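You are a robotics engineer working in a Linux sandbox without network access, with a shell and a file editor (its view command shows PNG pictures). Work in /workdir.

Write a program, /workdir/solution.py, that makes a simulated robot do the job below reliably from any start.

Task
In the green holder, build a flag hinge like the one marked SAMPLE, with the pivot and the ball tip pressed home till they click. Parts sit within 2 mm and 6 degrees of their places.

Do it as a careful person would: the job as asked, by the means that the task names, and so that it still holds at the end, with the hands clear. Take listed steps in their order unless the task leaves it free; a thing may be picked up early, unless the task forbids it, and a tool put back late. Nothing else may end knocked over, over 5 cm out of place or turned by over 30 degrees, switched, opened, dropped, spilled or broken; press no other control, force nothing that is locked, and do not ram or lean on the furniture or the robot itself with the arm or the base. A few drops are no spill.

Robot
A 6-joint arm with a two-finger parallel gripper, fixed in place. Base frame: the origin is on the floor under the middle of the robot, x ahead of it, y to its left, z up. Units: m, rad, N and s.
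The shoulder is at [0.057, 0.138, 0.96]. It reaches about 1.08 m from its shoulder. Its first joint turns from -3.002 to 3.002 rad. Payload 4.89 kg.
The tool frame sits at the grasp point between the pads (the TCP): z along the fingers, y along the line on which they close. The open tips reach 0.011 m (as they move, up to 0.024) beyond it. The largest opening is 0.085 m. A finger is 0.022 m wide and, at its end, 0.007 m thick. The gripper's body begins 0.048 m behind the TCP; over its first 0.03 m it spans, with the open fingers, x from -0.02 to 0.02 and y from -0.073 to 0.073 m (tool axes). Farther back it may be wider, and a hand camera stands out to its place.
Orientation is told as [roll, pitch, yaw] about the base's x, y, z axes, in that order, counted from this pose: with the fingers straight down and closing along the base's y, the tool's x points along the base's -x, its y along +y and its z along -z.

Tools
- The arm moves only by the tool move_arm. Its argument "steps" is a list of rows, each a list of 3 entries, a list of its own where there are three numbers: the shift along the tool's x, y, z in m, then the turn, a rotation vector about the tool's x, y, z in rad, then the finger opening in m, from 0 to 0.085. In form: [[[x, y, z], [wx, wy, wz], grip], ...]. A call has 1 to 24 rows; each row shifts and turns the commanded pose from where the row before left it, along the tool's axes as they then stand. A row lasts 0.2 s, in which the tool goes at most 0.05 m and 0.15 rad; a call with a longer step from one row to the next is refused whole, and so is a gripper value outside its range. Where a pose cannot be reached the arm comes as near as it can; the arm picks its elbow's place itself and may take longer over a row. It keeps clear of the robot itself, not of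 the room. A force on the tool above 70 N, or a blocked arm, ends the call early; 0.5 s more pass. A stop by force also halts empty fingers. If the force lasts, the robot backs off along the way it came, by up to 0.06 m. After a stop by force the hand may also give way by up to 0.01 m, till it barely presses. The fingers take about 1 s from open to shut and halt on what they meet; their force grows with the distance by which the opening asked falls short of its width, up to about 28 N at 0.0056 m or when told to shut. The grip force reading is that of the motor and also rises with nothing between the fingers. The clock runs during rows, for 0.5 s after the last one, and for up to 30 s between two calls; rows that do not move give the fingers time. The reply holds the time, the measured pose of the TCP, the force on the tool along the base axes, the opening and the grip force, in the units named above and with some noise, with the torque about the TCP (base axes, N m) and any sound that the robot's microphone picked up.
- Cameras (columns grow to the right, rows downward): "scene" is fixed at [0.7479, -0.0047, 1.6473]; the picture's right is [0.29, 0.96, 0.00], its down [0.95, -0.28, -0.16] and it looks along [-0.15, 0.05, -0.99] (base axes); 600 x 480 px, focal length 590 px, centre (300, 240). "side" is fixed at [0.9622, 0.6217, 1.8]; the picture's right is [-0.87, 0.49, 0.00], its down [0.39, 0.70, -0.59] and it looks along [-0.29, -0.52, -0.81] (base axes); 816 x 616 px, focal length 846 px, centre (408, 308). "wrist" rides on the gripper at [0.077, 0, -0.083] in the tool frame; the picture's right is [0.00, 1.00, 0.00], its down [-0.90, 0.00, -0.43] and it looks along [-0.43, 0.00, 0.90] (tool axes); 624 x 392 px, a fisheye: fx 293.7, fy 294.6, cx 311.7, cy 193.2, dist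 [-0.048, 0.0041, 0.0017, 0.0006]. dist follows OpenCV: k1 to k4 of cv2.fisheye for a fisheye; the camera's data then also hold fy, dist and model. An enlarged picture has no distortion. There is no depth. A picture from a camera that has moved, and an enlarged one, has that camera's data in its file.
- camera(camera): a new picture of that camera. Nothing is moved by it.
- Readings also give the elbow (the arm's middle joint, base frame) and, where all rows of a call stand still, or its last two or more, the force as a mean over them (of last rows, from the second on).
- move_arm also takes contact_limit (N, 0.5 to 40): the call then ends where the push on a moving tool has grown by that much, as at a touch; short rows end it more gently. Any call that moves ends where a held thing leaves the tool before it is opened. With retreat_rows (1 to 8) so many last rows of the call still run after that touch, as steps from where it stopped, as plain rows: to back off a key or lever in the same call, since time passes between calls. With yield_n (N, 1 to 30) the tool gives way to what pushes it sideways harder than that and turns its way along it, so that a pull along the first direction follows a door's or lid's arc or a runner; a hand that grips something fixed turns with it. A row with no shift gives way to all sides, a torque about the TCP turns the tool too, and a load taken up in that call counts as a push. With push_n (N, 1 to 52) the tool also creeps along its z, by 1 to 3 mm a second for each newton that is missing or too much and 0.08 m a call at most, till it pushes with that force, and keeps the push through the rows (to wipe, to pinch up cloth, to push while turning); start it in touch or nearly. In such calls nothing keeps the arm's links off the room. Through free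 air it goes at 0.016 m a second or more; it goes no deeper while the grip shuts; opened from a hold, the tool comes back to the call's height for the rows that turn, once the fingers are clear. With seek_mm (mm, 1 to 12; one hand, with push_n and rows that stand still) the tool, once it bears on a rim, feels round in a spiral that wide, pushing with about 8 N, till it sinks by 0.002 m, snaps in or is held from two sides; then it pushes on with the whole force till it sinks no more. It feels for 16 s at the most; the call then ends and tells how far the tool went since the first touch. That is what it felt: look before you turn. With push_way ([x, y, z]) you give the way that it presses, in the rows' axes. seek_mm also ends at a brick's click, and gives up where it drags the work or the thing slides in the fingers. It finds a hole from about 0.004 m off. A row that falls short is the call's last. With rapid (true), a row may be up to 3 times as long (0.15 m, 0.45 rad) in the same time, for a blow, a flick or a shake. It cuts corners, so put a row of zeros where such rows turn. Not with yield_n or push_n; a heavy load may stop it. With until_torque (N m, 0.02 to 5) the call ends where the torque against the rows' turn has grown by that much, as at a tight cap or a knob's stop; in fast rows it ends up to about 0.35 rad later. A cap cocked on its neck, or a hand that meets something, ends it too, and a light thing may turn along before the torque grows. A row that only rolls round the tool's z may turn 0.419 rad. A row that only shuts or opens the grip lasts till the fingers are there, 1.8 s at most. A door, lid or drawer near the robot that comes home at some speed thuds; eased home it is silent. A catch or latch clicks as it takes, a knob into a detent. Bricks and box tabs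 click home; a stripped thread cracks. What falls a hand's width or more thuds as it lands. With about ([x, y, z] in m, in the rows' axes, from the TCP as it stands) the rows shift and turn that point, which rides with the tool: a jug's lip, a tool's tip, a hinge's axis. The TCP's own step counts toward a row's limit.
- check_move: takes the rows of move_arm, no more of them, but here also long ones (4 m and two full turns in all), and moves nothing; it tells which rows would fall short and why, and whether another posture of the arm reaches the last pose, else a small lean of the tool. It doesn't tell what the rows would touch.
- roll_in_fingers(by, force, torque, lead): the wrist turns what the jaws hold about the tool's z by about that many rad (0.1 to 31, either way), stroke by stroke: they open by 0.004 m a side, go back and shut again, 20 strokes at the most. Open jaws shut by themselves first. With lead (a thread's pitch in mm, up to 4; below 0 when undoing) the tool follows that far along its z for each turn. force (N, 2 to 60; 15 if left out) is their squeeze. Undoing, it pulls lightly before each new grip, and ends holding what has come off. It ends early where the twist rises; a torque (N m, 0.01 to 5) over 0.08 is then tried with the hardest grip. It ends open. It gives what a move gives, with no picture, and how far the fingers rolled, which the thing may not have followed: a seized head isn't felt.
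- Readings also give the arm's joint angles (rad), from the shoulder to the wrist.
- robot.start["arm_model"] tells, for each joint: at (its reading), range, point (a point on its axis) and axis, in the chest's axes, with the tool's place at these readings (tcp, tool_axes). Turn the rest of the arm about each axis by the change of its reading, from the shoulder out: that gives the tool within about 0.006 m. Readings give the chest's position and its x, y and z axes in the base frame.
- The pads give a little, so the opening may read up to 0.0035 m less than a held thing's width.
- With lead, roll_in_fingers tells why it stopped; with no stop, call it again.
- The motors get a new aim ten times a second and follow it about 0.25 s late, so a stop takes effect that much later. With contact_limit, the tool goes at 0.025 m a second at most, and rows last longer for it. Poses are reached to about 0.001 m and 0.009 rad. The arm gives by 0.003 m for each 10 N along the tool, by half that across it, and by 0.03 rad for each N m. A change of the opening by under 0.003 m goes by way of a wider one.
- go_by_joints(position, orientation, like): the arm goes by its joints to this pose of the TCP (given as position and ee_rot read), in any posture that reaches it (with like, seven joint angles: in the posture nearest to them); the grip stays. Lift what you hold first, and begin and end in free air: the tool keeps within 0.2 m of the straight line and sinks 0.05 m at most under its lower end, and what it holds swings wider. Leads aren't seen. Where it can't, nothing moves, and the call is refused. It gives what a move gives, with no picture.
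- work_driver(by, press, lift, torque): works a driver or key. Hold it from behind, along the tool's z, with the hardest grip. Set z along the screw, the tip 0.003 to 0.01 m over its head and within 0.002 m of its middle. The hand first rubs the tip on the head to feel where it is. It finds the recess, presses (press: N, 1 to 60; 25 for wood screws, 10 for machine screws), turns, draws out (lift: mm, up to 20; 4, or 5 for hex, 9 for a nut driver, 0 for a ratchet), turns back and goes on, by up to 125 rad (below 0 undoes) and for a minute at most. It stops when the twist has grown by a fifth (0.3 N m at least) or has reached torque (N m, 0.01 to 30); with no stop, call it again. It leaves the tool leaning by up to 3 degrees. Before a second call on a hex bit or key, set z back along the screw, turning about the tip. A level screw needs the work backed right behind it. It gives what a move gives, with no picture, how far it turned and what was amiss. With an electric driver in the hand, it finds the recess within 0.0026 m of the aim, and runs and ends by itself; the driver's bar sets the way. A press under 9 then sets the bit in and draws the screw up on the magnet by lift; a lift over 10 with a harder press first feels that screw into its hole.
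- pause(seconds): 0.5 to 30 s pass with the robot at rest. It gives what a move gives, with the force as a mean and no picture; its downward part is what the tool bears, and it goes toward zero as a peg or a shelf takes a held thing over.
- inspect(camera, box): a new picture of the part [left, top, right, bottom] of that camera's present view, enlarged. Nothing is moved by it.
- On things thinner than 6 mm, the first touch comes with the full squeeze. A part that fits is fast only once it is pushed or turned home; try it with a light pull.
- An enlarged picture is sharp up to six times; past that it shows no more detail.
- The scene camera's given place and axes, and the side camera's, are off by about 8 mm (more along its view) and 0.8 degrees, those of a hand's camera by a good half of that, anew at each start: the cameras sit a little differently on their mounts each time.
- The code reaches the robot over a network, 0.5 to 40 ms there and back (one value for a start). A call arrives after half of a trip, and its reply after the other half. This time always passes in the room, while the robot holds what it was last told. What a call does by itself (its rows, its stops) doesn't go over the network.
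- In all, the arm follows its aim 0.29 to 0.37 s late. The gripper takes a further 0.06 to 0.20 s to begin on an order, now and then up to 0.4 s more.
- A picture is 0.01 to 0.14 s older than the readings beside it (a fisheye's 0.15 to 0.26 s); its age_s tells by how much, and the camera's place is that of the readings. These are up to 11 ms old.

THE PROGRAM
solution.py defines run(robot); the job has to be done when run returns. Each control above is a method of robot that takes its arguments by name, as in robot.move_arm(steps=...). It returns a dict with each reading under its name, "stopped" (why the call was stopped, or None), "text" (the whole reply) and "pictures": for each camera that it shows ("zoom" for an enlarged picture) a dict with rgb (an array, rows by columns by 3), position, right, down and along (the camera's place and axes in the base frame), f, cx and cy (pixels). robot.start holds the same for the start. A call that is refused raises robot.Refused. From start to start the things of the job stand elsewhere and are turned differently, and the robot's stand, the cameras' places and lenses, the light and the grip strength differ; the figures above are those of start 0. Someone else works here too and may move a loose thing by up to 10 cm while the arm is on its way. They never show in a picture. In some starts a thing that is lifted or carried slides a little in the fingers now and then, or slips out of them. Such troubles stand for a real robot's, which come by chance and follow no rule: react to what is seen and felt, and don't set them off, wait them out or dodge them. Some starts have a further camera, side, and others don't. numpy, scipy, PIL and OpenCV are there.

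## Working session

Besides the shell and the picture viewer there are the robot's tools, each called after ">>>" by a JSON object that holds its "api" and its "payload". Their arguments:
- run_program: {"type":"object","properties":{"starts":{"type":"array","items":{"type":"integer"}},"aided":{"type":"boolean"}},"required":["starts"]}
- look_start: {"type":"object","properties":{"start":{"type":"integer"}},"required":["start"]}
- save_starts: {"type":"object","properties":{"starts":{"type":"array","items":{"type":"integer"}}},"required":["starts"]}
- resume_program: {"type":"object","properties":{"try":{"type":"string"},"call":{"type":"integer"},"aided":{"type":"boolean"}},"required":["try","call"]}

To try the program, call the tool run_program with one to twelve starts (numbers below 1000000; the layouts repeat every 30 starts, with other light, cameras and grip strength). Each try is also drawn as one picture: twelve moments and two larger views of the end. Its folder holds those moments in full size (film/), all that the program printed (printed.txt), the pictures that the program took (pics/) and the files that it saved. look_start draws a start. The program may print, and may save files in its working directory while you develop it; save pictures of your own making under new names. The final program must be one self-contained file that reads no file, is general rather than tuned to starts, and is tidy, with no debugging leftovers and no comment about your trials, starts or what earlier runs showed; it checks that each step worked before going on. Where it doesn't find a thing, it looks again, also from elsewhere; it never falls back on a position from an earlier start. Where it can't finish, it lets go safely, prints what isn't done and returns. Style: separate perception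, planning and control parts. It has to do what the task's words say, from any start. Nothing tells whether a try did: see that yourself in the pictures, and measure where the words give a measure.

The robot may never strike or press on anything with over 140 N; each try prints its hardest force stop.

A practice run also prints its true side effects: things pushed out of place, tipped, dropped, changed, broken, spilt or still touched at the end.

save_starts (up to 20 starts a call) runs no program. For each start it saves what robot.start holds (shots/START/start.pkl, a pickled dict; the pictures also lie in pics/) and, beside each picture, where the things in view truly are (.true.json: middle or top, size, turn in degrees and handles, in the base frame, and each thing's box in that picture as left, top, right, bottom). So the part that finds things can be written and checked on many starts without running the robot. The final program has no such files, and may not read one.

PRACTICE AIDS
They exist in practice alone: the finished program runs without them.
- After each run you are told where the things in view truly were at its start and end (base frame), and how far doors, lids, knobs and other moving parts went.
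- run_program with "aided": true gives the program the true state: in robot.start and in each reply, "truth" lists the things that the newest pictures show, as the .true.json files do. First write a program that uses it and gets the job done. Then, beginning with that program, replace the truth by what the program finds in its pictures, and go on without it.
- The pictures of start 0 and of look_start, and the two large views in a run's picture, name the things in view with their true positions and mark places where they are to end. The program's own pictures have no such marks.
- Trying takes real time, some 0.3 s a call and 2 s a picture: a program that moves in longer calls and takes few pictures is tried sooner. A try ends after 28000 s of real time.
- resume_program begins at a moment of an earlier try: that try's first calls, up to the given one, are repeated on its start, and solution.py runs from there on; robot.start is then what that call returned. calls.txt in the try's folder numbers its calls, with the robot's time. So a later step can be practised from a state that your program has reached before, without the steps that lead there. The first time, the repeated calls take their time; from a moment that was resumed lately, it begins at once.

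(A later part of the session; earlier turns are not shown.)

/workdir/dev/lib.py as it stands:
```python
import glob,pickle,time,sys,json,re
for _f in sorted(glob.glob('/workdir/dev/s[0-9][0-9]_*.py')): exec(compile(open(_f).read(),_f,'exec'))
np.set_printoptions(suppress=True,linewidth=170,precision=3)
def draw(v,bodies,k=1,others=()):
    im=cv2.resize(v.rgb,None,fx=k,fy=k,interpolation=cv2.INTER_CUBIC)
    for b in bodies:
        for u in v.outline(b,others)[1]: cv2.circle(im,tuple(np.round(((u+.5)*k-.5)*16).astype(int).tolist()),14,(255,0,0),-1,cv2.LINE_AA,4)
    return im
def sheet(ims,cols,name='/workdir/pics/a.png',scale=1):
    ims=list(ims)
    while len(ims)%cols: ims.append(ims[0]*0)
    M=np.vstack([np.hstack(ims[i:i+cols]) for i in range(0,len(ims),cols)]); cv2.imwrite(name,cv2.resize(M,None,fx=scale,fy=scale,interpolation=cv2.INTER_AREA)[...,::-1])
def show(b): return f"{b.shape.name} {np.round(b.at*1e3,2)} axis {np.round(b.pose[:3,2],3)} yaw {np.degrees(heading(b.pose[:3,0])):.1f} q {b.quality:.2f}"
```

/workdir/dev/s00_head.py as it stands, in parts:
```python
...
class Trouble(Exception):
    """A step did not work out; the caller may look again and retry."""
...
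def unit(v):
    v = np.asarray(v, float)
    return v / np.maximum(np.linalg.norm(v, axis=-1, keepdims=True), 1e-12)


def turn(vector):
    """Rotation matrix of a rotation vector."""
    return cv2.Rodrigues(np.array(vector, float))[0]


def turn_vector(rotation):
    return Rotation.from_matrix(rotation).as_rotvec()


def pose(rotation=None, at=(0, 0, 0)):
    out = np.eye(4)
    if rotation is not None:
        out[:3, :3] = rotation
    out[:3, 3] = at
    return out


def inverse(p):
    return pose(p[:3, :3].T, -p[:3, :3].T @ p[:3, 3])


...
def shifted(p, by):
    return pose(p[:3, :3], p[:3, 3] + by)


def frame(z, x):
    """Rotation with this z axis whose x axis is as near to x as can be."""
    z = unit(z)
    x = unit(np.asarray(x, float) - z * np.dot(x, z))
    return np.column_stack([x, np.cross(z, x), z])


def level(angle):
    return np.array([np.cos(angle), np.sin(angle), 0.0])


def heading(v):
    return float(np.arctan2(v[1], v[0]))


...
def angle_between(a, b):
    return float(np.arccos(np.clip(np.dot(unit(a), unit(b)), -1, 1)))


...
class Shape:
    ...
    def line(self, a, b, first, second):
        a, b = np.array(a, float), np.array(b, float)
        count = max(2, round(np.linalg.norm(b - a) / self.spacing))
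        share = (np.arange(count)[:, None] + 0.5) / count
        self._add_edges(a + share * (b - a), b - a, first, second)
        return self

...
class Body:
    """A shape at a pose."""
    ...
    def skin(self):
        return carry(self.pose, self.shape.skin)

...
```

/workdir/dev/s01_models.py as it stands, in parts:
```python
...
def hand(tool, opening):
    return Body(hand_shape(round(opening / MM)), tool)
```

```bash
cd /workdir; python - <<'E'
import pickle,numpy as np
for n in (0,3,12,16,22,29):
    s=pickle.load(open(f'shots/{n}/start.pkl','rb')); print(n,s['position'],s['chest position'],s['joint angles'],s['chest axes'][0])
print(s.keys()); print(s['arm_model'])
E
head -40 pics/all.txt | cut -c1-260; cat shots/0/pics/*scene*.true.json | head -c 1500
```

```text
0 [0.5417, 0.144, 1.0133] [-0.0002, -0.0002, 0.9602] [0.019, 0.033, 0.0, 1.873, 1.906, 1.569, 0.019] [1.0, -0.0002, 0.0]
3 [0.2736, -0.3662, 1.0876] [0.0, -0.0001, 0.9601] [-1.365, -0.206, 0.0, 1.895, 1.689, 1.571, -1.365] [1.0, 0.0, 0.0]
12 [0.5473, 0.0145, 1.095] [-0.0001, 0.0002, 0.96] [-0.25, -0.049, 0.0, 1.74, 1.693, 1.571, -0.25] [1.0, 0.0004, 0.0]
16 [0.404, -0.4472, 1.0867] [-0.0001, 0.0, 0.9601] [-1.155, 0.14, 0.0, 1.564, 1.703, 1.571, -1.155] [1.0, 0.0, 0.0]
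22 [0.5246, -0.2783, 1.1] [0.0, 0.0, 0.9598] [-0.789, 0.082, 0.0, 1.595, 1.677, 1.571, -0.789] [1.0, -0.0002, 0.0]
29 [0.4116, -0.1962, 1.0143] [0.0001, -0.0001, 0.9601] [-0.846, -0.222, 0.0, 2.1, 1.876, 1.573, -0.846] [1.0, -0.0002, 0.0]
dict_keys(['stopped', 'text', 'clock', 'position', 'ee_rot', 'force', 'torque', 'gripper_width', 'grip_force', 'joint angles', 'elbow', 'chest position', 'chest axes', 'pictures', 'arm_model'])
{'at': [-0.84648, -0.22235, 0.0, 2.09911, 1.87675, 1.57307, -0.84614], 'range': [[-2.96706, 2.96706], [-1.65806, 1.95477], [0.0, 0.0], [0.03491, 2.86234], [-1.15192, 4.76475], [-2.96706, 2.96706], [-3.05433, 3.05433]], 'point': [[0.06, 0.0, 0.0], [0.1634, 0.0914, 0.0], [0.1634, 0.0914, 0.0], [0.0032, 0.0748, 0.4145], [0.2508, -0.2051, 0.2964], [0.346, -0.121, 0.2964], [0.412, -0.196, 0.1964]], 'axis': [[0.0, 0.0, 1.0], [0.7489, 0.6626, 0.0], [0.0, 0.0, 0.0], [0.7489, 0.6626, 0.0], [-0.7489, -0.6626, 0.0], [-0.6626, 0.7489, 0.0001], [-0.0018, -0.0015, -1.0]], 'slides': [False, False, False, False, False, False, False], 'tcp': [0.4118, -0.1962, 0.0544], 'tool_axes': [[-1.0, 0.0003, 0.0018], [0.0003, 1.0, -0.0015], [-0.0018, -0.0015, -1.0]]}
0 [0.5417, 0.144, 1.0133] [0.002, 0.0, 0.0] ['scene', 'wrist', 'side'] [ 0.7479 -0.0047  1.6473] 589.8 (480, 600, 3) [-0.0002, -0.0002, 0.9602] 293.7
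     ball tip [0.749, 0.158, 0.775] [0.02, 0.02, 0.03] 85.0 0 [0.76, 0.79]
     black ball race [0.696, 0.176, 0.774] [0.02, 0.02, 0.008] -98.0 0 [0.77, 0.778]
     brass washer [0.689, 0.131, 0.771] [0.02, 0.02, 0.003] -98.0 0 [0.77, 0.773]
     brass washer [0.702, 0.222, 0.771] [0.02, 0.02, 0.003] -98.0 0 [0.77, 0.773]
     long hinge wing [0.743, 0.009, 0.772] [0.088, 0.02, 0.046] 179.0 3 [0.746, 0.797]
     parts board [0.718, 0.173, 0.772] [0.14, 0.1, 0.045] -98.0 0 [0.75, 0.795]
     short hinge wing [0.706, -0.068, 0.773] [0.058, 0.02, 0.046] 164.0 0 [0.75, 0.796]
     stepped pivot [0.749, 0.204, 0.812] [0.01, 0.01, 0.105] -98.0 0 [0.76, 0.865]
1 [0.4816, -0.0555, 1.0018] [0.0, 0.0, 0.0] ['scene', 'wrist', 'side'] [0.6052 0.0354 1.7444] 486.0 (480, 600, 3) [-0.0, 0.0, 0.9601] 293.7
     ball tip [0.796, 0.109, 0.775] [0.02, 0.02, 0.03] -123.0 0 [0.76, 0.79]
     black ball race [0.772, 0.161, 0.774] [0.02, 0.02, 0.008] -123.0 0 [0.77, 0.778]
     brass washer [0.747, 0.123, 0.771] [0.02, 0.02, 0.003] -123.0 0 [0.77, 0.773]
     brass washer [0.797, 0.2, 0.771] [0.02, 0.02, 0.003] -123.0 0 [0.77, 0.773]
     long hinge wing [0.924, -0.278, 0.772] [0.088, 0.02, 0.046] -166.0 3 [0.746, 0.797]
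     parts board [0.79, 0.149, 0.772] [0.14, 0.1, 0.045] -123.0 0 [0.75, 0.795]
     short hinge wing [0.866, -0.048, 0.778] [0.058, 0.02, 0.046] 12.0 10 [0.749, 0.806]
     stepped pivot [0.832, 0.164, 0.812] [0.01, 0.01, 0.105] -123.0 0 [0.76, 0.865]
2 [0.5385, 0.2242, 1.0435] [0.0, 0.0, 0.0] ['scene', 'wrist', 'side'] [0.9041 0.0821 1.6785] 563.9 (480, 600, 3) [-0.0001, -0.0, 0.9599] 293.7
     ball tip [0.747, 0.004, 0.775] [0.02, 0.02, 0.03] -126.0 0 [0.76, 0.79]
     black ball race [0.725, 0.057, 0.774] [0.02, 0.02, 0.008] -126.0 0 [0.77, 0.778]
     brass washer [0.698, 0.02, 0.771] [0.02, 0.02, 0.003] -126.0 0 [0.77, 0.773]
     brass washer [0.752, 0.095, 0.771] [0.02, 0.02, 0.003] -126.0 0 [0.77, 0.773]
     long hinge wing [0.783, -0.311, 0.772] [0.088, 0.02, 0.046] 45.0 3 [0.746, 0.797]
     parts board [0.742, 0.044, 0.772] [0.14, 0.1, 0.045] -126.0 0 [0.75, 0.795]
     short hinge wing [0.654, -0.136, 0.757] [0.058, 0.02, 0.046] 91.0 90 [0.742, 0.771]
     stepped pivot [0.785, 0.057, 0.812] [0.01, 0.01, 0.105] -126.0 0 [0.76, 0.865]
3 [0.2736, -0.3662, 1.0876] [0.0, 0.0, 0.0] ['scene', 'wrist', 'side'] [ 0.593  -0.0112  1.7519] 574.7 (480, 600, 3) [0.0, -0.0001, 0.9601] 293.7
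     ball tip [0.735, 0.023, 0.775] [0.02, 0.02, 0.03] 160.0 0 [0.76, 0.79]
     black ball race [0.691, 0.025, 0.774] [0.02, 0.02, 0.008] -95.0 0 [0.77, 0.778]
     brass washer [0.686, -0.021, 0.771] [0.02, 0.02, 0.003] -95.0 0 [0.77, 0.773]
     brass washer [0.695, 0.071, 0.771] [0.02, 0.02, 0.003] -95.0 0 [0.77, 0.773]
     long hinge wing [0.694, -0.134, 0.772] [0.088, 0.02, 0.046] -59.0 3 [0.746, 0.797]
     short hinge wing [0.653, -0.345, 0.773] [0.058, 0.02, 0.046] 45.0 0 [0.75, 0.796]
     stepped pivot [0.742, 0.055, 0.812] [0.01, 0.01, 0.105] -95.0 0 [0.76, 0.865]
4 [0.4823, 0.3381, 1.0015] [0.0, 0.0, 0.0] ['scene', 'wrist', 'side'] [ 0.5873 -0.0979  1.7819] 442.9 (480, 600, 3) [-0.0001, 0.0, 0.9602] 293.7
     ball tip [0.865, 0.122, 0.775] [0.02, 0.02, 0.03] -53.0 0 [0.76, 0.79]
     black ball race [0.808, 0.116, 0.774] [0.02, 0.02, 0.008] -53.0 0 [0.77, 0.778]
     brass washer [0.78, 0.153, 0.771] [0.02, 0.02, 0.003] -53.0 0 [0.77, 0.773]
     brass washer [0.835, 0.08, 0.771] [0.02, 0.02, 0.003] -53.0 0 [0.77, 0.773]
{"time_s": 0.0, "things": [{"name": "short hinge wing", "centre": [0.706, -0.068, 0.773], "size": [0.058, 0.02, 0.046], "yaw": 164.0, "tilt": 0, "foot_top_z": [0.75, 0.796], "box": [243, 297, 259, 338]}, {"name": "brass washer", "centre": [0.702, 0.222, 0.771], "size": [0.02, 0.02, 0.003], "yaw": -98.0, "tilt": 0, "foot_top_z": [0.77, 0.773], "box": [431, 252, 445, 266]}, {"name": "black ball race", "centre": [0.696, 0.176, 0.774], "size": [0.02, 0.02, 0.008], "yaw": -98.0, "tilt": 0, "foot_top_z": [0.77, 0.778], "box": [401, 256, 415, 270]}, {"name": "brass washer", "centre": [0.689, 0.131, 0.771], "size": [0.02, 0.02, 0.003], "yaw": -98.0, "tilt": 0, "foot_top_z": [0.77, 0.773], "box": [370, 261, 384, 275]}, {"name": "long hinge wing", "centre":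 [0.743, 0.009, 0.772], "size": [0.088, 0.02, 0.046], "yaw": 179.0, "tilt": 3, "foot_top_z": [0.746, 0.797], "box": [299, 296, 323, 357]}, {"name": "stepped pivot", "centre": [0.749, 0.204, 0.812], "size": [0.01, 0.01, 0.105], "yaw": -98.0, "tilt": 0, "foot_top_z": [0.76, 0.865], "box": [437, 285, 455, 295]}, {"name": "ball tip", "centre": [0.749, 0.158, 0.775], "size": [0.02, 0.02, 0.03], "yaw": 85.0, "tilt": 0, "foot_top_z": [0.76, 0.79], "box": [399, 295, 414, 308]}, {"name": "parts board", "centre": [0.718, 0.173, 0.772], "size": [0.14, 0.1, 0.045], "yaw": -98.0, "tilt": 0, "foot_top_z": [0.75, 0.795], "box": [357, 239, 461, 319]}]}
```

View /workdir/start0/pics/000_side.png

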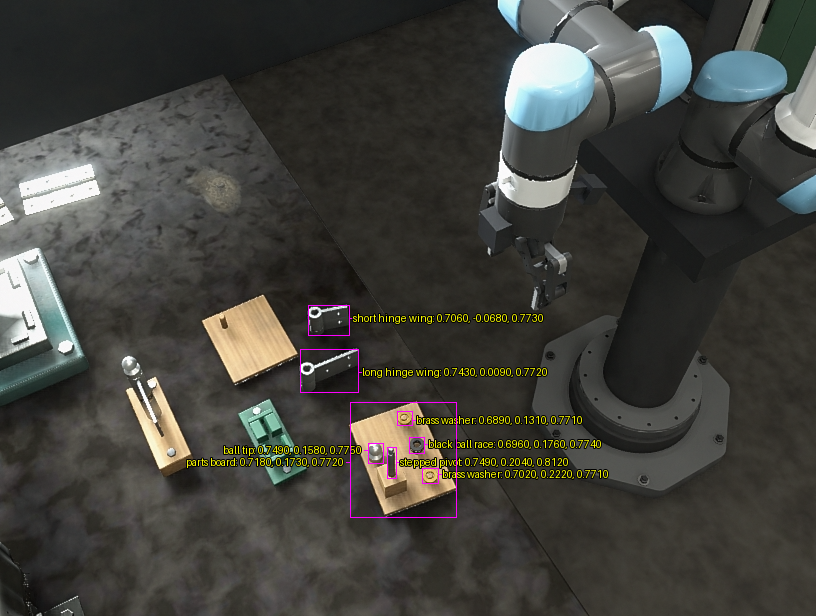

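```bash
cd /workdir/dev; cat > s04_plan.py <<'E'

# ======================================================================================
# Planning: what the arm reaches, what the hand keeps clear of, grasps and paths
# ======================================================================================

SHOULDER = np.array([0.06, 0.0, 0.96])
UPPER_ARM, FOREARM, SIDE_STEP, WRIST_LINK, TOOL_LENGTH = 0.425, 0.392, 0.134, 0.1, 0.242
JOINT_RADIUS = 0.068    # of a ball round each of the wrist's joints
ROLL_LIMIT = 2.95
FINGERS_DOWN = np.diag([-1.0, 1.0, -1.0])


class Posture:
    """The arm, elbow up, with its TCP at a point and its fingers along a direction."""

    def __init__(self, point, direction):
        self.point, self.direction = point, direction
        wrist = point - TOOL_LENGTH * direction - SHOULDER
        swing = heading(wrist) - np.arcsin(SIDE_STEP / max(np.hypot(*wrist[:2]), SIDE_STEP))
        out, side = level(swing), level(swing + np.pi / 2)
        self.link = unit(np.cross(direction, side))
        forearm_end = wrist - WRIST_LINK * self.link - SIDE_STEP * side
        span = np.linalg.norm(forearm_end)
        self.slack = UPPER_ARM + FOREARM - span
        self.joints = SHOULDER + np.array([wrist, wrist - WRIST_LINK * self.link, forearm_end])
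        bend = np.arccos(np.clip((span ** 2 + FOREARM ** 2 - UPPER_ARM ** 2) / (2 * span * FOREARM), -1, 1))
        forearm_pitch = np.arctan2(forearm_end @ out, forearm_end[2]) + bend
        wrist_bend = forearm_pitch - np.arctan2(-self.link[2], self.link @ out)
        self.reachable = (self.slack > 0.008 and span > 0.3 and -1.0 < wrist_bend < 3.3
                          and abs(direction @ side) < 0.95)

    def roll_of(self, tool):
        """The last joint's angle for a tool pose."""
        return float(np.arctan2(np.cross(-self.link, tool[:3, 0]) @ self.direction, -self.link @ tool[:3, 0]))

    def tool_at(self, roll):
        return pose(frame(self.direction, -self.link) @ turn(roll * EZ), self.point)


def posture(tool):
    return Posture(tool[:3, 3], tool[:3, 2])


def roll(tool):
    return posture(tool).roll_of(tool)


def reachable(tool):
    return posture(tool).reachable and abs(roll(tool)) < ROLL_LIMIT


def aimed(point, yaw, lean=0.0):
    """The tool at a point, fingers down, turned by yaw and then leant about its closing line."""
    return pose(turn(yaw * EZ) @ FINGERS_DOWN @ turn(lean * EY), point)


def sweep(start, end, stride=0.04, swing=0.13):
    """Poses on a straight way from start to end that keeps the last joint within its range."""
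    rolls = roll(start), roll(end)
    angle = abs(rolls[1] - rolls[0]) + angle_between(start[:3, 2], end[:3, 2])
    count = max(1, int(np.ceil(max(gap(start, end)[0] / stride, angle / swing))))
    while True:
        poses = [start]
        for share in np.arange(1, count + 1) / count:
            direction, point = ((1 - share) * start[:3, 2:] + share * end[:3, 2:]).T
            poses.append(Posture(point, unit(direction)).tool_at(np.dot(rolls, [1 - share, share])))
        if count > 200 or max(gap(a, b)[1] for a, b in itertools.pairwise(poses)) <= swing:
            return poses[1:]
        count += 1 + count // 5


class Room:
    """The bench top and the things on it, as far as they are in the way."""

    def __init__(self, height, bodies):
        self.height = height
        self.points = np.concatenate([np.zeros((0, 3)), *(body.skin() for body in bodies)])

    def clearance(self, body, above=-np.inf):
        """How far a body is from the things, counting only their parts above a height."""
        near = np.linalg.norm(self.points - body.middle, axis=1) < body.radius + 0.03
        near &= self.points[:, 2] > above
        return float(body.distance(self.points[near]).min(initial=0.03))

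    def admits(self, tool, opening, margin, held=None):
        """Whether the arm reaches the pose with the hand, the wrist and what is held all clear."""
        if not reachable(tool):
            return False
        joints = posture(tool).joints
        if joints[:, 2].min() < self.height + JOINT_RADIUS + 0.02:
            return False
        if np.linalg.norm(self.points[:, None] - joints, axis=2).min(initial=1) < JOINT_RADIUS + 0.01:
            return False
        bodies = [hand(tool, opening)] + ([Body(held.shape, tool @ held.pose)] if held else [])
        return all(body.skin()[:, 2].min() > self.height + margin and self.clearance(body) > margin
                   for body in bodies)


def lowest(tool, opening, held):
    """The height of the lowest point of the hand and of what it holds."""
    bodies = [hand(tool, opening)] + ([Body(held.shape, tool @ held.pose)] if held else [])
    return min(body.skin()[:, 2].min() for body in bodies)


def plan_way(room, start, end, opening, held=None):
    """Legs (lists of poses) from start to end: up, across above the things, and down."""
    def raised(tool, level_):
        rise = room.height + level_ - lowest(tool, opening, held)
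        while rise > 0 and not reachable(shifted(tool, rise * EZ)):
            rise -= 0.01
        return shifted(tool, max(rise, 0) * EZ)

    def drawn_in(tool, level_):
        point = raised(tool, level_)[:3, 3] * [1, 1, 0]
        high = shifted(tool, max(room.height + level_ - lowest(tool, opening, held), 0) * EZ)
        for _ in range(12):
            if not reachable(high):
                high = shifted(high, -0.02 * unit(point))
        return high

    short_hop = gap(start, end)[0] < 0.12
    for margin, level_ in itertools.product((0.015, 0.004), ([0] if short_hop else []) + [0.13, 0.2, 0.27]):
        corners = [start, raised(start, level_), drawn_in(start, level_),
                   drawn_in(end, level_), raised(end, level_), end]
        legs = [sweep(a, b) for a, b in itertools.pairwise(corners) if max(gap(a, b)) > 1e-4]
        fine = [p for a, b in itertools.pairwise(corners) for p in sweep(a, b, 0.015)]
        if all(room.admits(p, opening, min(margin, 0.3 * min(gap(p, start)[0], gap(p, end)[0])), held)
               for p in fine if gap(p, start)[0] > 0.01):
            return legs
    raise Trouble("no free way for the arm")
E
cat > s05_arm.py <<'E'

# ======================================================================================
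# Control: the arm and the gripper
# ======================================================================================

class Arm:
    """Moves the tool by poses in the base frame, and keeps the newest readings."""

    def __init__(self, robot):
        self.robot = robot
        self._read(robot.start)
        self.order = min(self.opening, WIDEST)      # the opening that the fingers are told

    def _read(self, reply):
        rotation = Rotation.from_euler("xyz", reply["ee_rot"]).as_matrix() @ FINGERS_DOWN
        self.tool = pose(rotation, reply["position"])
        self.opening = reply["gripper_width"]
        self.force = np.array(reply.get("mean force", reply["force"]))
        self.stopped = reply["stopped"]
        self.text = reply["text"]

    def follow(self, poses, rest=0, **options):
        """Runs through the poses, a row each, then stands for some rows. False if stopped."""
        poses = [self.tool, *poses]
        poses += poses[-1:] * rest
        steps = [inverse(a) @ b for a, b in itertools.pairwise(poses)]
        rows = [[s[:3, 3].tolist(), turn_vector(s[:3, :3]).tolist(), self.order] for s in steps]
        for first in range(0, len(rows), 24):
            self._read(self.robot.move_arm(steps=rows[first:first + 24], **options))
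            if self.stopped:
                return False
        return True

    def travel(self, legs):
        """Runs through legs in free air, with a row of rest at each corner."""
        if not self.follow([p for leg in legs for p in leg + leg[-1:]], rest=2):
            raise Trouble(f"stopped on the way: {self.stopped}")

    def settle(self, goal):
        """Takes out what is left between the tool and a goal close by."""
        for _ in range(3):
            distance, angle = gap(self.tool, goal)
            if distance < 0.35 * MM and angle < 0.005:
                break
            self.travel([sweep(self.tool, goal)])

    def feel(self, goal, limit, stride=0.01):
        """Moves straight to the goal; returns False if a touch of limit newtons ended the move."""
        return self.follow(sweep(self.tool, goal, stride), contact_limit=limit)

    def grip(self, opening):
        self.order = float(np.clip(opening, 0, WIDEST))
        self.follow([], rest=4)
E
cat > mk.sh <<'E'
#!/bin/bash
# usage: mk.sh [extra files]  -> solution.py
cd /workdir/dev; cat s[0-9][0-9]_*.py "$@" > ../solution.py
E
chmod +x mk.sh
cat > x_survey.py <<'E'

def run(robot):
    import pickle
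    arm = Arm(robot); room = Room(0.75, []); out = []
    arm.grip(WIDEST)
    for b in np.arange(-0.75, 1.3, 0.25):
        goal = aimed(0.74 * level(b) + 1.15 * EZ, b)
        arm.travel(plan_way(room, arm.tool, goal, WIDEST))
        z = robot.inspect(camera="wrist", box=[172, 0, 452, 280])["pictures"]["zoom"]
        print(round(b, 2), np.round(gap(arm.tool, goal), 4), round(posture(goal).slack, 3), round(roll(goal), 3), arm.text[-200:] if b == 0 else "")
        out.append(dict(z, p0=arm.tool[:3, 3].copy(), w=arm.opening, b=b))
    pickle.dump(out, open("survey.pkl", "wb"))
E
./mk.sh x_survey.py; cd ..; python -c "
exec(open('dev/lib.py').read())
import time
room=Room(.75,[]); s=aimed([.27,-.366,1.08],0)
for b in np.arange(-0.75, 1.3, 0.25):
    g=aimed(0.74 * level(b) + 1.15 * EZ, b); t=time.time(); l=plan_way(room,s,g,WIDEST); print([len(x) for x in l],roll(s),posture(g).slack,time.time()-t); s=g
"
```

```text
[9] -1.3730422663374304 0.09034085613996412 0.13474392890930176
[5] -0.2520590981147845 0.09798355278077275 0.08413863182067871
[5] -0.23786152886193646 0.10279984279540721 0.08671903610229492
[5] -0.21952633003743569 0.10444492610511158 0.08999824523925781
[5] -0.19835700973700893 0.10279984279540721 0.10155797004699707
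[5] -0.1759931156601207 0.09798355278077275 0.08739757537841797
[5] -0.15420992942741027 0.09034085613996423 0.08642935752868652
[5] -0.1346867642115602 0.08040838750626711 0.08349919319152832
[5] -0.11880641669701131 0.06886470019897195 0.08147048950195312
```

>>> {"api": "run_program", "payload": {"starts": [0,1,2,3,4,5,6,7,8,9,10,11]}}

```text
start 0: the program ran to its end; ended at 25 s after 19 calls; force stops 0; side effects: none; picture: runs/006_start0/film.png
truly, at the start (base frame, m): short hinge wing middle [0.706, -0.068, 0.773], turned 164.0 degrees; brass washer middle [0.702, 0.222, 0.771], turned -98.0 degrees; black ball race middle [0.696, 0.176, 0.774], turned -98.0 degrees; brass washer middle [0.689, 0.131, 0.771], turned -98.0 degrees; long hinge wing middle [0.743, 0.009, 0.772], turned 179.0 degrees; stepped pivot middle [0.749, 0.204, 0.812], turned -98.0 degrees; ball tip middle [0.749, 0.158, 0.775], turned 85.0 degrees; parts board middle [0.718, 0.173, 0.772], turned -98.0 degrees
truly, at the end (base frame, m): short hinge wing middle [0.706, -0.068, 0.773], turned 164.0 degrees; brass washer middle [0.702, 0.222, 0.771], turned -98.0 degrees; black ball race middle [0.696, 0.176, 0.774], turned -98.0 degrees; brass washer middle [0.689, 0.131, 0.771], turned -98.0 degrees; long hinge wing middle [0.743, 0.009, 0.772], turned 179.0 degrees; stepped pivot middle [0.749, 0.204, 0.812], turned -98.0 degrees; ball tip middle [0.749, 0.158, 0.775], turned 85.0 degrees
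-0.75 [0.0017 0.0028] 0.09 -0.252 
-0.5 [0.0038 0.0059] 0.098 -0.238 
-0.25 [0.0031 0.    ] 0.103 -0.22 
0.0 [0.0032 0.002 ] 0.104 -0.198 ]
elbow: [0.2326, -0.0292, 1.3467]
joints allow a turn about the tool's z of: [3.142, -2.793]
chest position: [-0.0002, -0.0002, 0.9602]
chest axes: [[1.0, 0.0, 0.0], [0.0, 1.0, 0.0], [0.0, 0.0, 1.0]]
0.25 [0.0027 0.0064] 0.103 -0.176 
0.5 [0.0021 0.003 ] 0.098 -0.154 
0.75 [0.0019 0.0076] 0.09 -0.135 
1.0 [0.0028 0.0054] 0.08 -0.119 
1.25 [0.0027 0.0078] 0.069 -0.108

start 1: the program ran to its end; ended at 24 s after 19 calls; force stops 0; side effects: none; picture: runs/006_start1/film.png
truly, at the start (base frame, m): short hinge wing middle [0.866, -0.048, 0.778], turned 12.0 degrees; brass washer middle [0.797, 0.2, 0.771], turned -123.0 degrees; black ball race middle [0.772, 0.161, 0.774], turned -123.0 degrees; brass washer middle [0.747, 0.123, 0.771], turned -123.0 degrees; long hinge wing middle [0.924, -0.278, 0.772], turned -166.0 degrees; stepped pivot middle [0.832, 0.164, 0.812], turned -123.0 degrees; ball tip middle [0.796, 0.109, 0.775], turned -123.0 degrees; parts board middle [0.79, 0.149, 0.772], turned -123.0 degrees
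truly, at the end (base frame, m): short hinge wing middle [0.866, -0.048, 0.778], turned 12.0 degrees; brass washer middle [0.797, 0.2, 0.771], turned -123.0 degrees; black ball race middle [0.772, 0.161, 0.774], turned -123.0 degrees; brass washer middle [0.747, 0.123, 0.771], turned -123.0 degrees; long hinge wing middle [0.924, -0.278, 0.772], turned -166.0 degrees; stepped pivot middle [0.832, 0.164, 0.812], turned -123.0 degrees; ball tip middle [0.796, 0.109, 0.775], turned -123.0 degrees
-0.75 [0.001  0.0028] 0.09 -0.252 
-0.5 [0.0017 0.0041] 0.098 -0.238 
-0.25 [0.0042 0.0022] 0.103 -0.22 
0.0 [0.0061 0.0062] 0.104 -0.198  -0.206]
elbow: [0.2336, -0.0276, 1.3473]
joints allow a turn about the tool's z of: [3.142, -2.793]
chest position: [-0.0, 0.0, 0.9601]
chest axes: [[1.0, 0.0, 0.0], [0.0, 1.0, 0.0], [0.0, 0.0, 1.0]]
0.25 [0.0018 0.0037] 0.103 -0.176 
0.5 [0.0018 0.0062] 0.098 -0.154 
0.75 [0.0052 0.0022] 0.09 -0.135 
1.0 [0.0044 0.005 ] 0.08 -0.119 
1.25 [0.0021 0.0047] 0.069 -0.108

start 2: the program ran to its end; ended at 26 s after 19 calls; force stops 0; side effects: none; picture: runs/006_start2/film.png
truly, at the start (base frame, m): short hinge wing middle [0.654, -0.136, 0.757], turned 91.0 degrees; brass washer middle [0.752, 0.095, 0.771], turned -126.0 degrees; black ball race middle [0.725, 0.057, 0.774], turned -126.0 degrees; brass washer middle [0.698, 0.02, 0.771], turned -126.0 degrees; long hinge wing middle [0.783, -0.311, 0.772], turned 45.0 degrees; stepped pivot middle [0.785, 0.057, 0.812], turned -126.0 degrees; ball tip middle [0.747, 0.004, 0.775], turned -126.0 degrees; parts board middle [0.742, 0.044, 0.772], turned -126.0 degrees
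truly, at the end (base frame, m): short hinge wing middle [0.654, -0.136, 0.757], turned 91.0 degrees; brass washer middle [0.752, 0.095, 0.771], turned -126.0 degrees; black ball race middle [0.725, 0.057, 0.774], turned -126.0 degrees; brass washer middle [0.698, 0.02, 0.771], turned -126.0 degrees; long hinge wing middle [0.783, -0.311, 0.772], turned 45.0 degrees; stepped pivot middle [0.785, 0.057, 0.812], turned -126.0 degrees; ball tip middle [0.747, 0.004, 0.775], turned -126.0 degrees
-0.75 [0.0024 0.002 ] 0.09 -0.252 
-0.5 [0.004  0.0057] 0.098 -0.238 
-0.25 [0.0033 0.0022] 0.103 -0.22 
0.0 [0.002  0.0088] 0.104 -0.198 195]
elbow: [0.2359, -0.0285, 1.3443]
joints allow a turn about the tool's z of: [3.142, -2.793]
chest position: [-0.0001, -0.0, 0.9599]
chest axes: [[1.0, 0.0, 0.0], [0.0, 1.0, 0.0], [0.0, 0.0, 1.0]]
0.25 [0.0014 0.002 ] 0.103 -0.176 
0.5 [0.0004 0.0058] 0.098 -0.154 
0.75 [0.0026 0.0046] 0.09 -0.135 
1.0 [0.0043 0.0054] 0.08 -0.119 
1.25 [0.0015 0.0045] 0.069 -0.108

start 3: the program ran to its end; ended at 24 s after 19 calls; force stops 0; side effects: none; picture: runs/006_start3/film.png
truly, at the start (base frame, m): short hinge wing middle [0.653, -0.345, 0.773], turned 45.0 degrees; brass washer middle [0.695, 0.071, 0.771], turned -95.0 degrees; black ball race middle [0.691, 0.025, 0.774], turned -95.0 degrees; brass washer middle [0.686, -0.021, 0.771], turned -95.0 degrees; long hinge wing middle [0.694, -0.134, 0.772], turned -59.0 degrees; stepped pivot middle [0.742, 0.055, 0.812], turned -95.0 degrees; ball tip middle [0.735, 0.023, 0.775], turned 160.0 degrees
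truly, at the end (base frame, m): short hinge wing middle [0.653, -0.345, 0.773], turned 45.0 degrees; brass washer middle [0.695, 0.071, 0.771], turned -95.0 degrees; black ball race middle [0.691, 0.025, 0.774], turned -95.0 degrees; brass washer middle [0.686, -0.021, 0.771], turned -95.0 degrees; long hinge wing middle [0.694, -0.134, 0.772], turned -59.0 degrees; stepped pivot middle [0.742, 0.055, 0.812], turned -95.0 degrees; ball tip middle [0.735, 0.023, 0.775], turned 160.0 degrees
-0.75 [0.0017 0.0022] 0.09 -0.252 
-0.5 [0.0018 0.0035] 0.098 -0.238 
-0.25 [0.0031 0.0022] 0.103 -0.22 
0.0 [0.0025 0.0028] 0.104 -0.198 0.194]
elbow: [0.2361, -0.025, 1.3466]
joints allow a turn about the tool's z of: [3.142, -2.793]
chest position: [0.0, -0.0001, 0.9601]
chest axes: [[1.0, 0.0, 0.0], [0.0, 1.0, 0.0], [0.0, 0.0, 1.0]]
0.25 [0.0034 0.0036] 0.103 -0.176 
0.5 [0.0026 0.003 ] 0.098 -0.154 
0.75 [0.0033 0.0054] 0.09 -0.135 
1.0 [0.0019 0.0069] 0.08 -0.119 
1.25 [0.0011 0.0094] 0.069 -0.108

start 4: the program ran to its end; ended at 27 s after 20 calls; force stops 0; side effects: none; picture: runs/006_start4/film.png
truly, at the start (base frame, m): short hinge wing middle [0.638, -0.283, 0.757], turned 84.0 degrees; brass washer middle [0.78, 0.153, 0.771], turned -53.0 degrees; black ball race middle [0.808, 0.116, 0.774], turned -53.0 degrees; brass washer middle [0.835, 0.08, 0.771], turned -53.0 degrees; long hinge wing middle [0.839, -0.279, 0.772], turned 82.0 degrees; stepped pivot middle [0.826, 0.174, 0.812], turned -53.0 degrees; ball tip middle [0.865, 0.122, 0.775], turned -53.0 degrees
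truly, at the end (base frame, m): short hinge wing middle [0.638, -0.283, 0.757], turned 84.0 degrees; brass washer middle [0.78, 0.153, 0.771], turned -53.0 degrees; black ball race middle [0.808, 0.116, 0.774], turned -53.0 degrees; brass washer middle [0.835, 0.08, 0.771], turned -53.0 degrees; long hinge wing middle [0.839, -0.279, 0.772], turned 82.0 degrees; stepped pivot middle [0.826, 0.174, 0.812], turned -53.0 degrees; ball tip middle [0.865, 0.122, 0.775], turned -53.0 degrees
-0.75 [0.0021 0.0035] 0.09 -0.252 
-0.5 [0.0016 0.0036] 0.098 -0.238 
-0.25 [0.0023 0.0078] 0.103 -0.22 
0.0 [0.0039 0.0073] 0.104 -0.198 .195]
elbow: [0.2361, -0.0285, 1.3449]
joints allow a turn about the tool's z of: [3.142, -2.793]
chest position: [-0.0001, 0.0, 0.9602]
chest axes: [[1.0, 0.0, 0.0], [0.0, 1.0, 0.0], [0.0, 0.0, 1.0]]
0.25 [0.0024 0.0062] 0.103 -0.176 
0.5 [0.003  0.0041] 0.098 -0.154 
0.75 [0.0012 0.0035] 0.09 -0.135 
1.0 [0.001 0.002] 0.08 -0.119 
1.25 [0.0019 0.0054] 0.069 -0.108

start 5: the program ran to its end; ended at 25 s after 19 calls; force stops 0; side effects: none; picture: runs/006_start5/film.png
truly, at the start (base frame, m): short hinge wing middle [0.87, -0.114, 0.783], turned -76.0 degrees; brass washer middle [0.826, 0.278, 0.771], turned -79.0 degrees; black ball race middle [0.834, 0.232, 0.774], turned -79.0 degrees; brass washer middle [0.843, 0.187, 0.771], turned -79.0 degrees; long hinge wing middle [0.701, -0.151, 0.772], turned -154.0 degrees; stepped pivot middle [0.876, 0.276, 0.812], turned -79.0 degrees; ball tip middle [0.888, 0.212, 0.775], turned -79.0 degrees; parts board middle [0.844, -0.125, 0.768], turned -102.0 degrees
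truly, at the end (base frame, m): short hinge wing middle [0.87, -0.114, 0.783], turned -76.0 degrees; brass washer middle [0.826, 0.278, 0.771], turned -79.0 degrees; black ball race middle [0.834, 0.232, 0.774], turned -79.0 degrees; brass washer middle [0.843, 0.187, 0.771], turned -79.0 degrees; long hinge wing middle [0.701, -0.151, 0.772], turned -154.0 degrees; stepped pivot middle [0.876, 0.276, 0.812], turned -79.0 degrees; ball tip middle [0.888, 0.212, 0.775], turned -79.0 degrees
-0.75 [0.0038 0.0032] 0.09 -0.252 
-0.5 [0.0025 0.0028] 0.098 -0.238 
-0.25 [0.0035 0.0055] 0.103 -0.22 
0.0 [0.0034 0.0028] 0.104 -0.198 .199]
elbow: [0.2341, -0.0304, 1.3464]
joints allow a turn about the tool's z of: [3.142, -2.793]
chest position: [0.0002, -0.0, 0.9602]
chest axes: [[1.0, 0.0, 0.0], [0.0, 1.0, 0.0], [0.0, 0.0, 1.0]]
0.25 [0.0041 0.0057] 0.103 -0.176 
0.5 [0.0037 0.009 ] 0.098 -0.154 
0.75 [0.0022 0.0064] 0.09 -0.135 
1.0 [0.0043 0.0028] 0.08 -0.119 
1.25 [0.0038 0.0081] 0.069 -0.108

start 6: the program ran to its end; ended at 24 s after 19 calls; force stops 0; side effects: none; picture: runs/006_start6/film.png
truly, at the start (base frame, m): short hinge wing middle [0.845, -0.3, 0.773], turned 21.0 degrees; brass washer middle [0.841, 0.245, 0.771], turned -91.0 degrees; black ball race middle [0.84, 0.199, 0.774], turned -91.0 degrees; brass washer middle [0.838, 0.153, 0.771], turned -91.0 degrees; long hinge wing middle [0.638, -0.02, 0.772], turned -132.0 degrees; stepped pivot middle [0.889, 0.233, 0.812], turned -91.0 degrees; ball tip middle [0.899, 0.162, 0.775], turned -118.0 degrees; parts board middle [0.77, -0.155, 0.768], turned -90.0 degrees
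truly, at the end (base frame, m): short hinge wing middle [0.845, -0.3, 0.773], turned 21.0 degrees; brass washer middle [0.841, 0.245, 0.771], turned -91.0 degrees; black ball race middle [0.84, 0.199, 0.774], turned -91.0 degrees; brass washer middle [0.838, 0.153, 0.771], turned -91.0 degrees; long hinge wing middle [0.638, -0.02, 0.772], turned -132.0 degrees; stepped pivot middle [0.889, 0.233, 0.812], turned -91.0 degrees; ball tip middle [0.899, 0.162, 0.775], turned -118.0 degrees
truly, parts that move: press ram slides from 0 (shut) to 86 (open) mm: -0 at the start, -0 to -0 on the way, -0 at the end
-0.75 [0.0013 0.004 ] 0.09 -0.252 
-0.5 [0.0023 0.0045] 0.098 -0.238 
-0.25 [0.0045 0.0062] 0.103 -0.22 
0.0 [0.0007 0.0032] 0.104 -0.198 .195]
elbow: [0.2348, -0.0244, 1.3444]
joints allow a turn about the tool's z of: [3.142, -2.793]
chest position: [0.0, -0.0001, 0.9602]
chest axes: [[1.0, 0.0, 0.0], [0.0, 1.0, 0.0], [0.0, 0.0, 1.0]]
0.25 [0.001  0.0041] 0.103 -0.176 
0.5 [0.0018 0.0079] 0.098 -0.154 
0.75 [0.002 0.003] 0.09 -0.135 
1.0 [0.0024 0.0057] 0.08 -0.119 
1.25 [0.0012 0.0042] 0.069 -0.108

start 7: the program ran to its end; ended at 27 s after 20 calls; force stops 0; side effects: none; picture: runs/006_start7/film.png
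truly, at the start (base frame, m): short hinge wing middle [0.676, -0.106, 0.773], turned -141.0 degrees; brass washer middle [0.843, 0.287, 0.771], turned -79.0 degrees; black ball race middle [0.851, 0.241, 0.774], turned -79.0 degrees; brass washer middle [0.86, 0.196, 0.771], turned -79.0 degrees; long hinge wing middle [0.777, 0.073, 0.772], turned 51.0 degrees; stepped pivot middle [0.893, 0.285, 0.812], turned -79.0 degrees; ball tip middle [0.898, 0.205, 0.775], turned 2.0 degrees
truly, at the end (base frame, m): short hinge wing middle [0.676, -0.106, 0.773], turned -141.0 degrees; brass washer middle [0.843, 0.287, 0.771], turned -79.0 degrees; black ball race middle [0.851, 0.241, 0.774], turned -79.0 degrees; brass washer middle [0.86, 0.196, 0.771], turned -79.0 degrees; long hinge wing middle [0.777, 0.073, 0.772], turned 51.0 degrees; stepped pivot middle [0.893, 0.285, 0.812], turned -79.0 degrees; ball tip middle [0.898, 0.205, 0.775], turned 2.0 degrees
-0.75 [0.0022 0.0045] 0.09 -0.252 
-0.5 [0.0034 0.006 ] 0.098 -0.238 
-0.25 [0.0028 0.0044] 0.103 -0.22 
0.0 [0.0019 0.0028] 0.104 -0.198  -0.201]
elbow: [0.2353, -0.0289, 1.346]
joints allow a turn about the tool's z of: [3.142, -2.793]
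chest position: [0.0001, -0.0, 0.96]
chest axes: [[1.0, 0.0, 0.0], [0.0, 1.0, 0.0], [0.0, 0.0, 1.0]]
0.25 [0.0018 0.0054] 0.103 -0.176 
0.5 [0.0026 0.0062] 0.098 -0.154 
0.75 [0.0018 0.0049] 0.09 -0.135 
1.0 [0.0025 0.0057] 0.08 -0.119 
1.25 [0.0047 0.004 ] 0.069 -0.108

start 8: the program ran to its end; ended at 24 s after 19 calls; force stops 0; side effects: none; picture: runs/006_start8/film.png
truly, at the start (base frame, m): short hinge wing middle [0.899, -0.146, 0.773], turned -71.0 degrees; brass washer middle [0.751, 0.204, 0.771], turned -116.0 degrees; black ball race middle [0.731, 0.163, 0.774], turned -116.0 degrees; brass washer middle [0.711, 0.121, 0.771], turned -116.0 degrees; long hinge wing middle [0.766, -0.07, 0.772], turned 121.0 degrees; stepped pivot middle [0.79, 0.173, 0.812], turned -116.0 degrees; ball tip middle [0.752, 0.109, 0.775], turned -82.0 degrees; parts board middle [0.82, -0.205, 0.768], turned -90.0 degrees
truly, at the end (base frame, m): short hinge wing middle [0.899, -0.146, 0.773], turned -71.0 degrees; brass washer middle [0.751, 0.204, 0.771], turned -116.0 degrees; black ball race middle [0.731, 0.163, 0.774], turned -116.0 degrees; brass washer middle [0.711, 0.121, 0.771], turned -116.0 degrees; long hinge wing middle [0.766, -0.07, 0.772], turned 121.0 degrees; stepped pivot middle [0.79, 0.173, 0.812], turned -116.0 degrees; ball tip middle [0.752, 0.109, 0.775], turned -82.0 degrees
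-0.75 [0.0026 0.0037] 0.09 -0.252 
-0.5 [0.0015 0.0065] 0.098 -0.238 
-0.25 [0.0019 0.0091] 0.103 -0.22 
0.0 [0.0027 0.0065] 0.104 -0.198 .204]
elbow: [0.2322, -0.0265, 1.3445]
joints allow a turn about the tool's z of: [3.142, -2.793]
chest position: [-0.0, 0.0001, 0.9604]
chest axes: [[1.0, 0.0, 0.0], [0.0, 1.0, 0.0], [0.0, 0.0, 1.0]]
0.25 [0.0009 0.0036] 0.103 -0.176 
0.5 [0.0014 0.003 ] 0.098 -0.154 
0.75 [0.0029 0.0066] 0.09 -0.135 
1.0 [0.0033 0.0062] 0.08 -0.119 
1.25 [0.0012 0.0057] 0.069 -0.108

start 9: the program ran to its end; ended at 25 s after 19 calls; force stops 0; side effects: none; picture: runs/006_start9/film.png
truly, at the start (base frame, m): short hinge wing middle [0.642, -0.267, 0.783], turned -145.0 degrees; brass washer middle [0.694, 0.137, 0.771], turned -70.0 degrees; black ball race middle [0.71, 0.094, 0.774], turned -70.0 degrees; brass washer middle [0.725, 0.051, 0.771], turned -70.0 degrees; long hinge wing middle [0.817, -0.178, 0.772], turned 171.0 degrees; stepped pivot middle [0.744, 0.144, 0.812], turned -70.0 degrees; ball tip middle [0.782, 0.056, 0.775], turned -81.0 degrees; parts board middle [0.73, 0.101, 0.772], turned -70.0 degrees; parts board middle [0.686, -0.212, 0.768], turned -94.0 degrees
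truly, at the end (base frame, m): short hinge wing middle [0.642, -0.267, 0.783], turned -145.0 degrees; brass washer middle [0.694, 0.137, 0.771], turned -70.0 degrees; black ball race middle [0.71, 0.094, 0.774], turned -70.0 degrees; brass washer middle [0.725, 0.051, 0.771], turned -70.0 degrees; long hinge wing middle [0.817, -0.178, 0.772], turned 171.0 degrees; stepped pivot middle [0.744, 0.144, 0.812], turned -70.0 degrees; ball tip middle [0.782, 0.056, 0.775], turned -81.0 degrees
truly, parts that move: press ram slides from 0 (shut) to 86 (open) mm: -0 at the start, -0 to -0 on the way, -0 at the end
-0.75 [0.0015 0.003 ] 0.09 -0.252 
-0.5 [0.0022 0.0055] 0.098 -0.238 
-0.25 [0.0004 0.0057] 0.103 -0.22 
0.0 [0.0011 0.0073] 0.104 -0.198 .199]
elbow: [0.2346, -0.0308, 1.3479]
joints allow a turn about the tool's z of: [3.142, -2.793]
chest position: [0.0001, 0.0001, 0.96]
chest axes: [[1.0, 0.0, 0.0], [0.0, 1.0, 0.0], [0.0, 0.0, 1.0]]
0.25 [0.0018 0.0014] 0.103 -0.176 
0.5 [0.001  0.0022] 0.098 -0.154 
0.75 [0.0014 0.0071] 0.09 -0.135 
1.0 [0.002  0.0064] 0.08 -0.119 
1.25 [0.0011 0.0032] 0.069 -0.108

start 10: the program ran to its end; ended at 28 s after 20 calls; force stops 0; side effects: none; picture: runs/006_start10/film.png
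truly, at the start (base frame, m): short hinge wing middle [0.734, -0.032, 0.773], turned -108.0 degrees; brass washer middle [0.875, 0.388, 0.771], turned -107.0 degrees; black ball race middle [0.862, 0.344, 0.774], turned -107.0 degrees; brass washer middle [0.848, 0.3, 0.771], turned -107.0 degrees; long hinge wing middle [0.746, 0.091, 0.772], turned 159.0 degrees; stepped pivot middle [0.919, 0.363, 0.812], turned -107.0 degrees; ball tip middle [0.909, 0.315, 0.775], turned -170.0 degrees
truly, at the end (base frame, m): short hinge wing middle [0.734, -0.032, 0.773], turned -108.0 degrees; brass washer middle [0.875, 0.388, 0.771], turned -107.0 degrees; black ball race middle [0.862, 0.344, 0.774], turned -107.0 degrees; brass washer middle [0.848, 0.3, 0.771], turned -107.0 degrees; long hinge wing middle [0.746, 0.091, 0.772], turned 159.0 degrees; stepped pivot middle [0.919, 0.363, 0.812], turned -107.0 degrees; ball tip middle [0.909, 0.315, 0.775], turned -170.0 degrees
-0.75 [0.0009 0.    ] 0.09 -0.252 
-0.5 [0.0023 0.0036] 0.098 -0.238 
-0.25 [0.0025 0.0067] 0.103 -0.22 
0.0 [0.0025 0.0028] 0.104 -0.198 2]
elbow: [0.2323, -0.027, 1.3504]
joints allow a turn about the tool's z of: [3.142, -2.793]
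chest position: [-0.0001, -0.0001, 0.9601]
chest axes: [[1.0, 0.0, 0.0], [0.0, 1.0, 0.0], [0.0, 0.0, 1.0]]
0.25 [0.0022 0.0046] 0.103 -0.176 
0.5 [0.0008 0.007 ] 0.098 -0.154 
0.75 [0.0019 0.0051] 0.09 -0.135 
1.0 [0.0015 0.0045] 0.08 -0.119 
1.25 [0.0037 0.0071] 0.069 -0.108

start 11: the program ran to its end; ended at 27 s after 19 calls; force stops 0; side effects: none; picture: runs/006_start11/film.png
truly, at the start (base frame, m): short hinge wing middle [0.708, -0.184, 0.773], turned -18.0 degrees; brass washer middle [0.755, 0.162, 0.771], turned -99.0 degrees; black ball race middle [0.748, 0.117, 0.774], turned -99.0 degrees; brass washer middle [0.741, 0.072, 0.771], turned -99.0 degrees; long hinge wing middle [0.794, -0.103, 0.756], turned 103.0 degrees; stepped pivot middle [0.802, 0.144, 0.812], turned -99.0 degrees; ball tip middle [0.781, 0.117, 0.775], turned -96.0 degrees; parts board middle [0.769, 0.114, 0.772], turned -99.0 degrees
truly, at the end (base frame, m): short hinge wing middle [0.708, -0.184, 0.773], turned -18.0 degrees; brass washer middle [0.755, 0.162, 0.771], turned -99.0 degrees; black ball race middle [0.748, 0.117, 0.774], turned -99.0 degrees; brass washer middle [0.741, 0.072, 0.771], turned -99.0 degrees; long hinge wing middle [0.794, -0.103, 0.756], turned 103.0 degrees; stepped pivot middle [0.802, 0.144, 0.812], turned -99.0 degrees; ball tip middle [0.781, 0.117, 0.775], turned -96.0 degrees
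-0.75 [0.0015 0.0024] 0.09 -0.252 
-0.5 [0.0022 0.0032] 0.098 -0.238 
-0.25 [0.0044 0.0083] 0.103 -0.22 
0.0 [0.0035 0.0083] 0.104 -0.198 0.208]
elbow: [0.2333, -0.027, 1.3508]
joints allow a turn about the tool's z of: [3.142, -2.793]
chest position: [-0.0003, 0.0, 0.9598]
chest axes: [[1.0, 0.0, 0.0], [0.0, 1.0, 0.0], [0.0, 0.0, 1.0]]
0.25 [0.0043 0.0055] 0.103 -0.176 
0.5 [0.0049 0.0081] 0.098 -0.154 
0.75 [0.0021 0.0067] 0.09 -0.135 
1.0 [0.0052 0.002 ] 0.08 -0.119 
1.25 [0.0036 0.0062] 0.069 -0.108
```

```bash
cd /workdir; python - <<'E'
exec(open('dev/lib.py').read())
ims=[]
for n in (1,2,11):
    S=pickle.load(open(f'runs/006_start{n}/survey.pkl','rb'))
    print(S[0]['rgb'].shape,S[0]['f'],S[0]['cx'],S[0]['cy'])
    ims+=[S[i]['rgb'] for i in (2,3,4)]
sheet(ims,3,scale=.8)
E
```

```text
(624, 624, 3) 479.1 311.0 445.9
(624, 624, 3) 479.1 311.0 445.9
(624, 624, 3) 479.1 311.0 445.9
```

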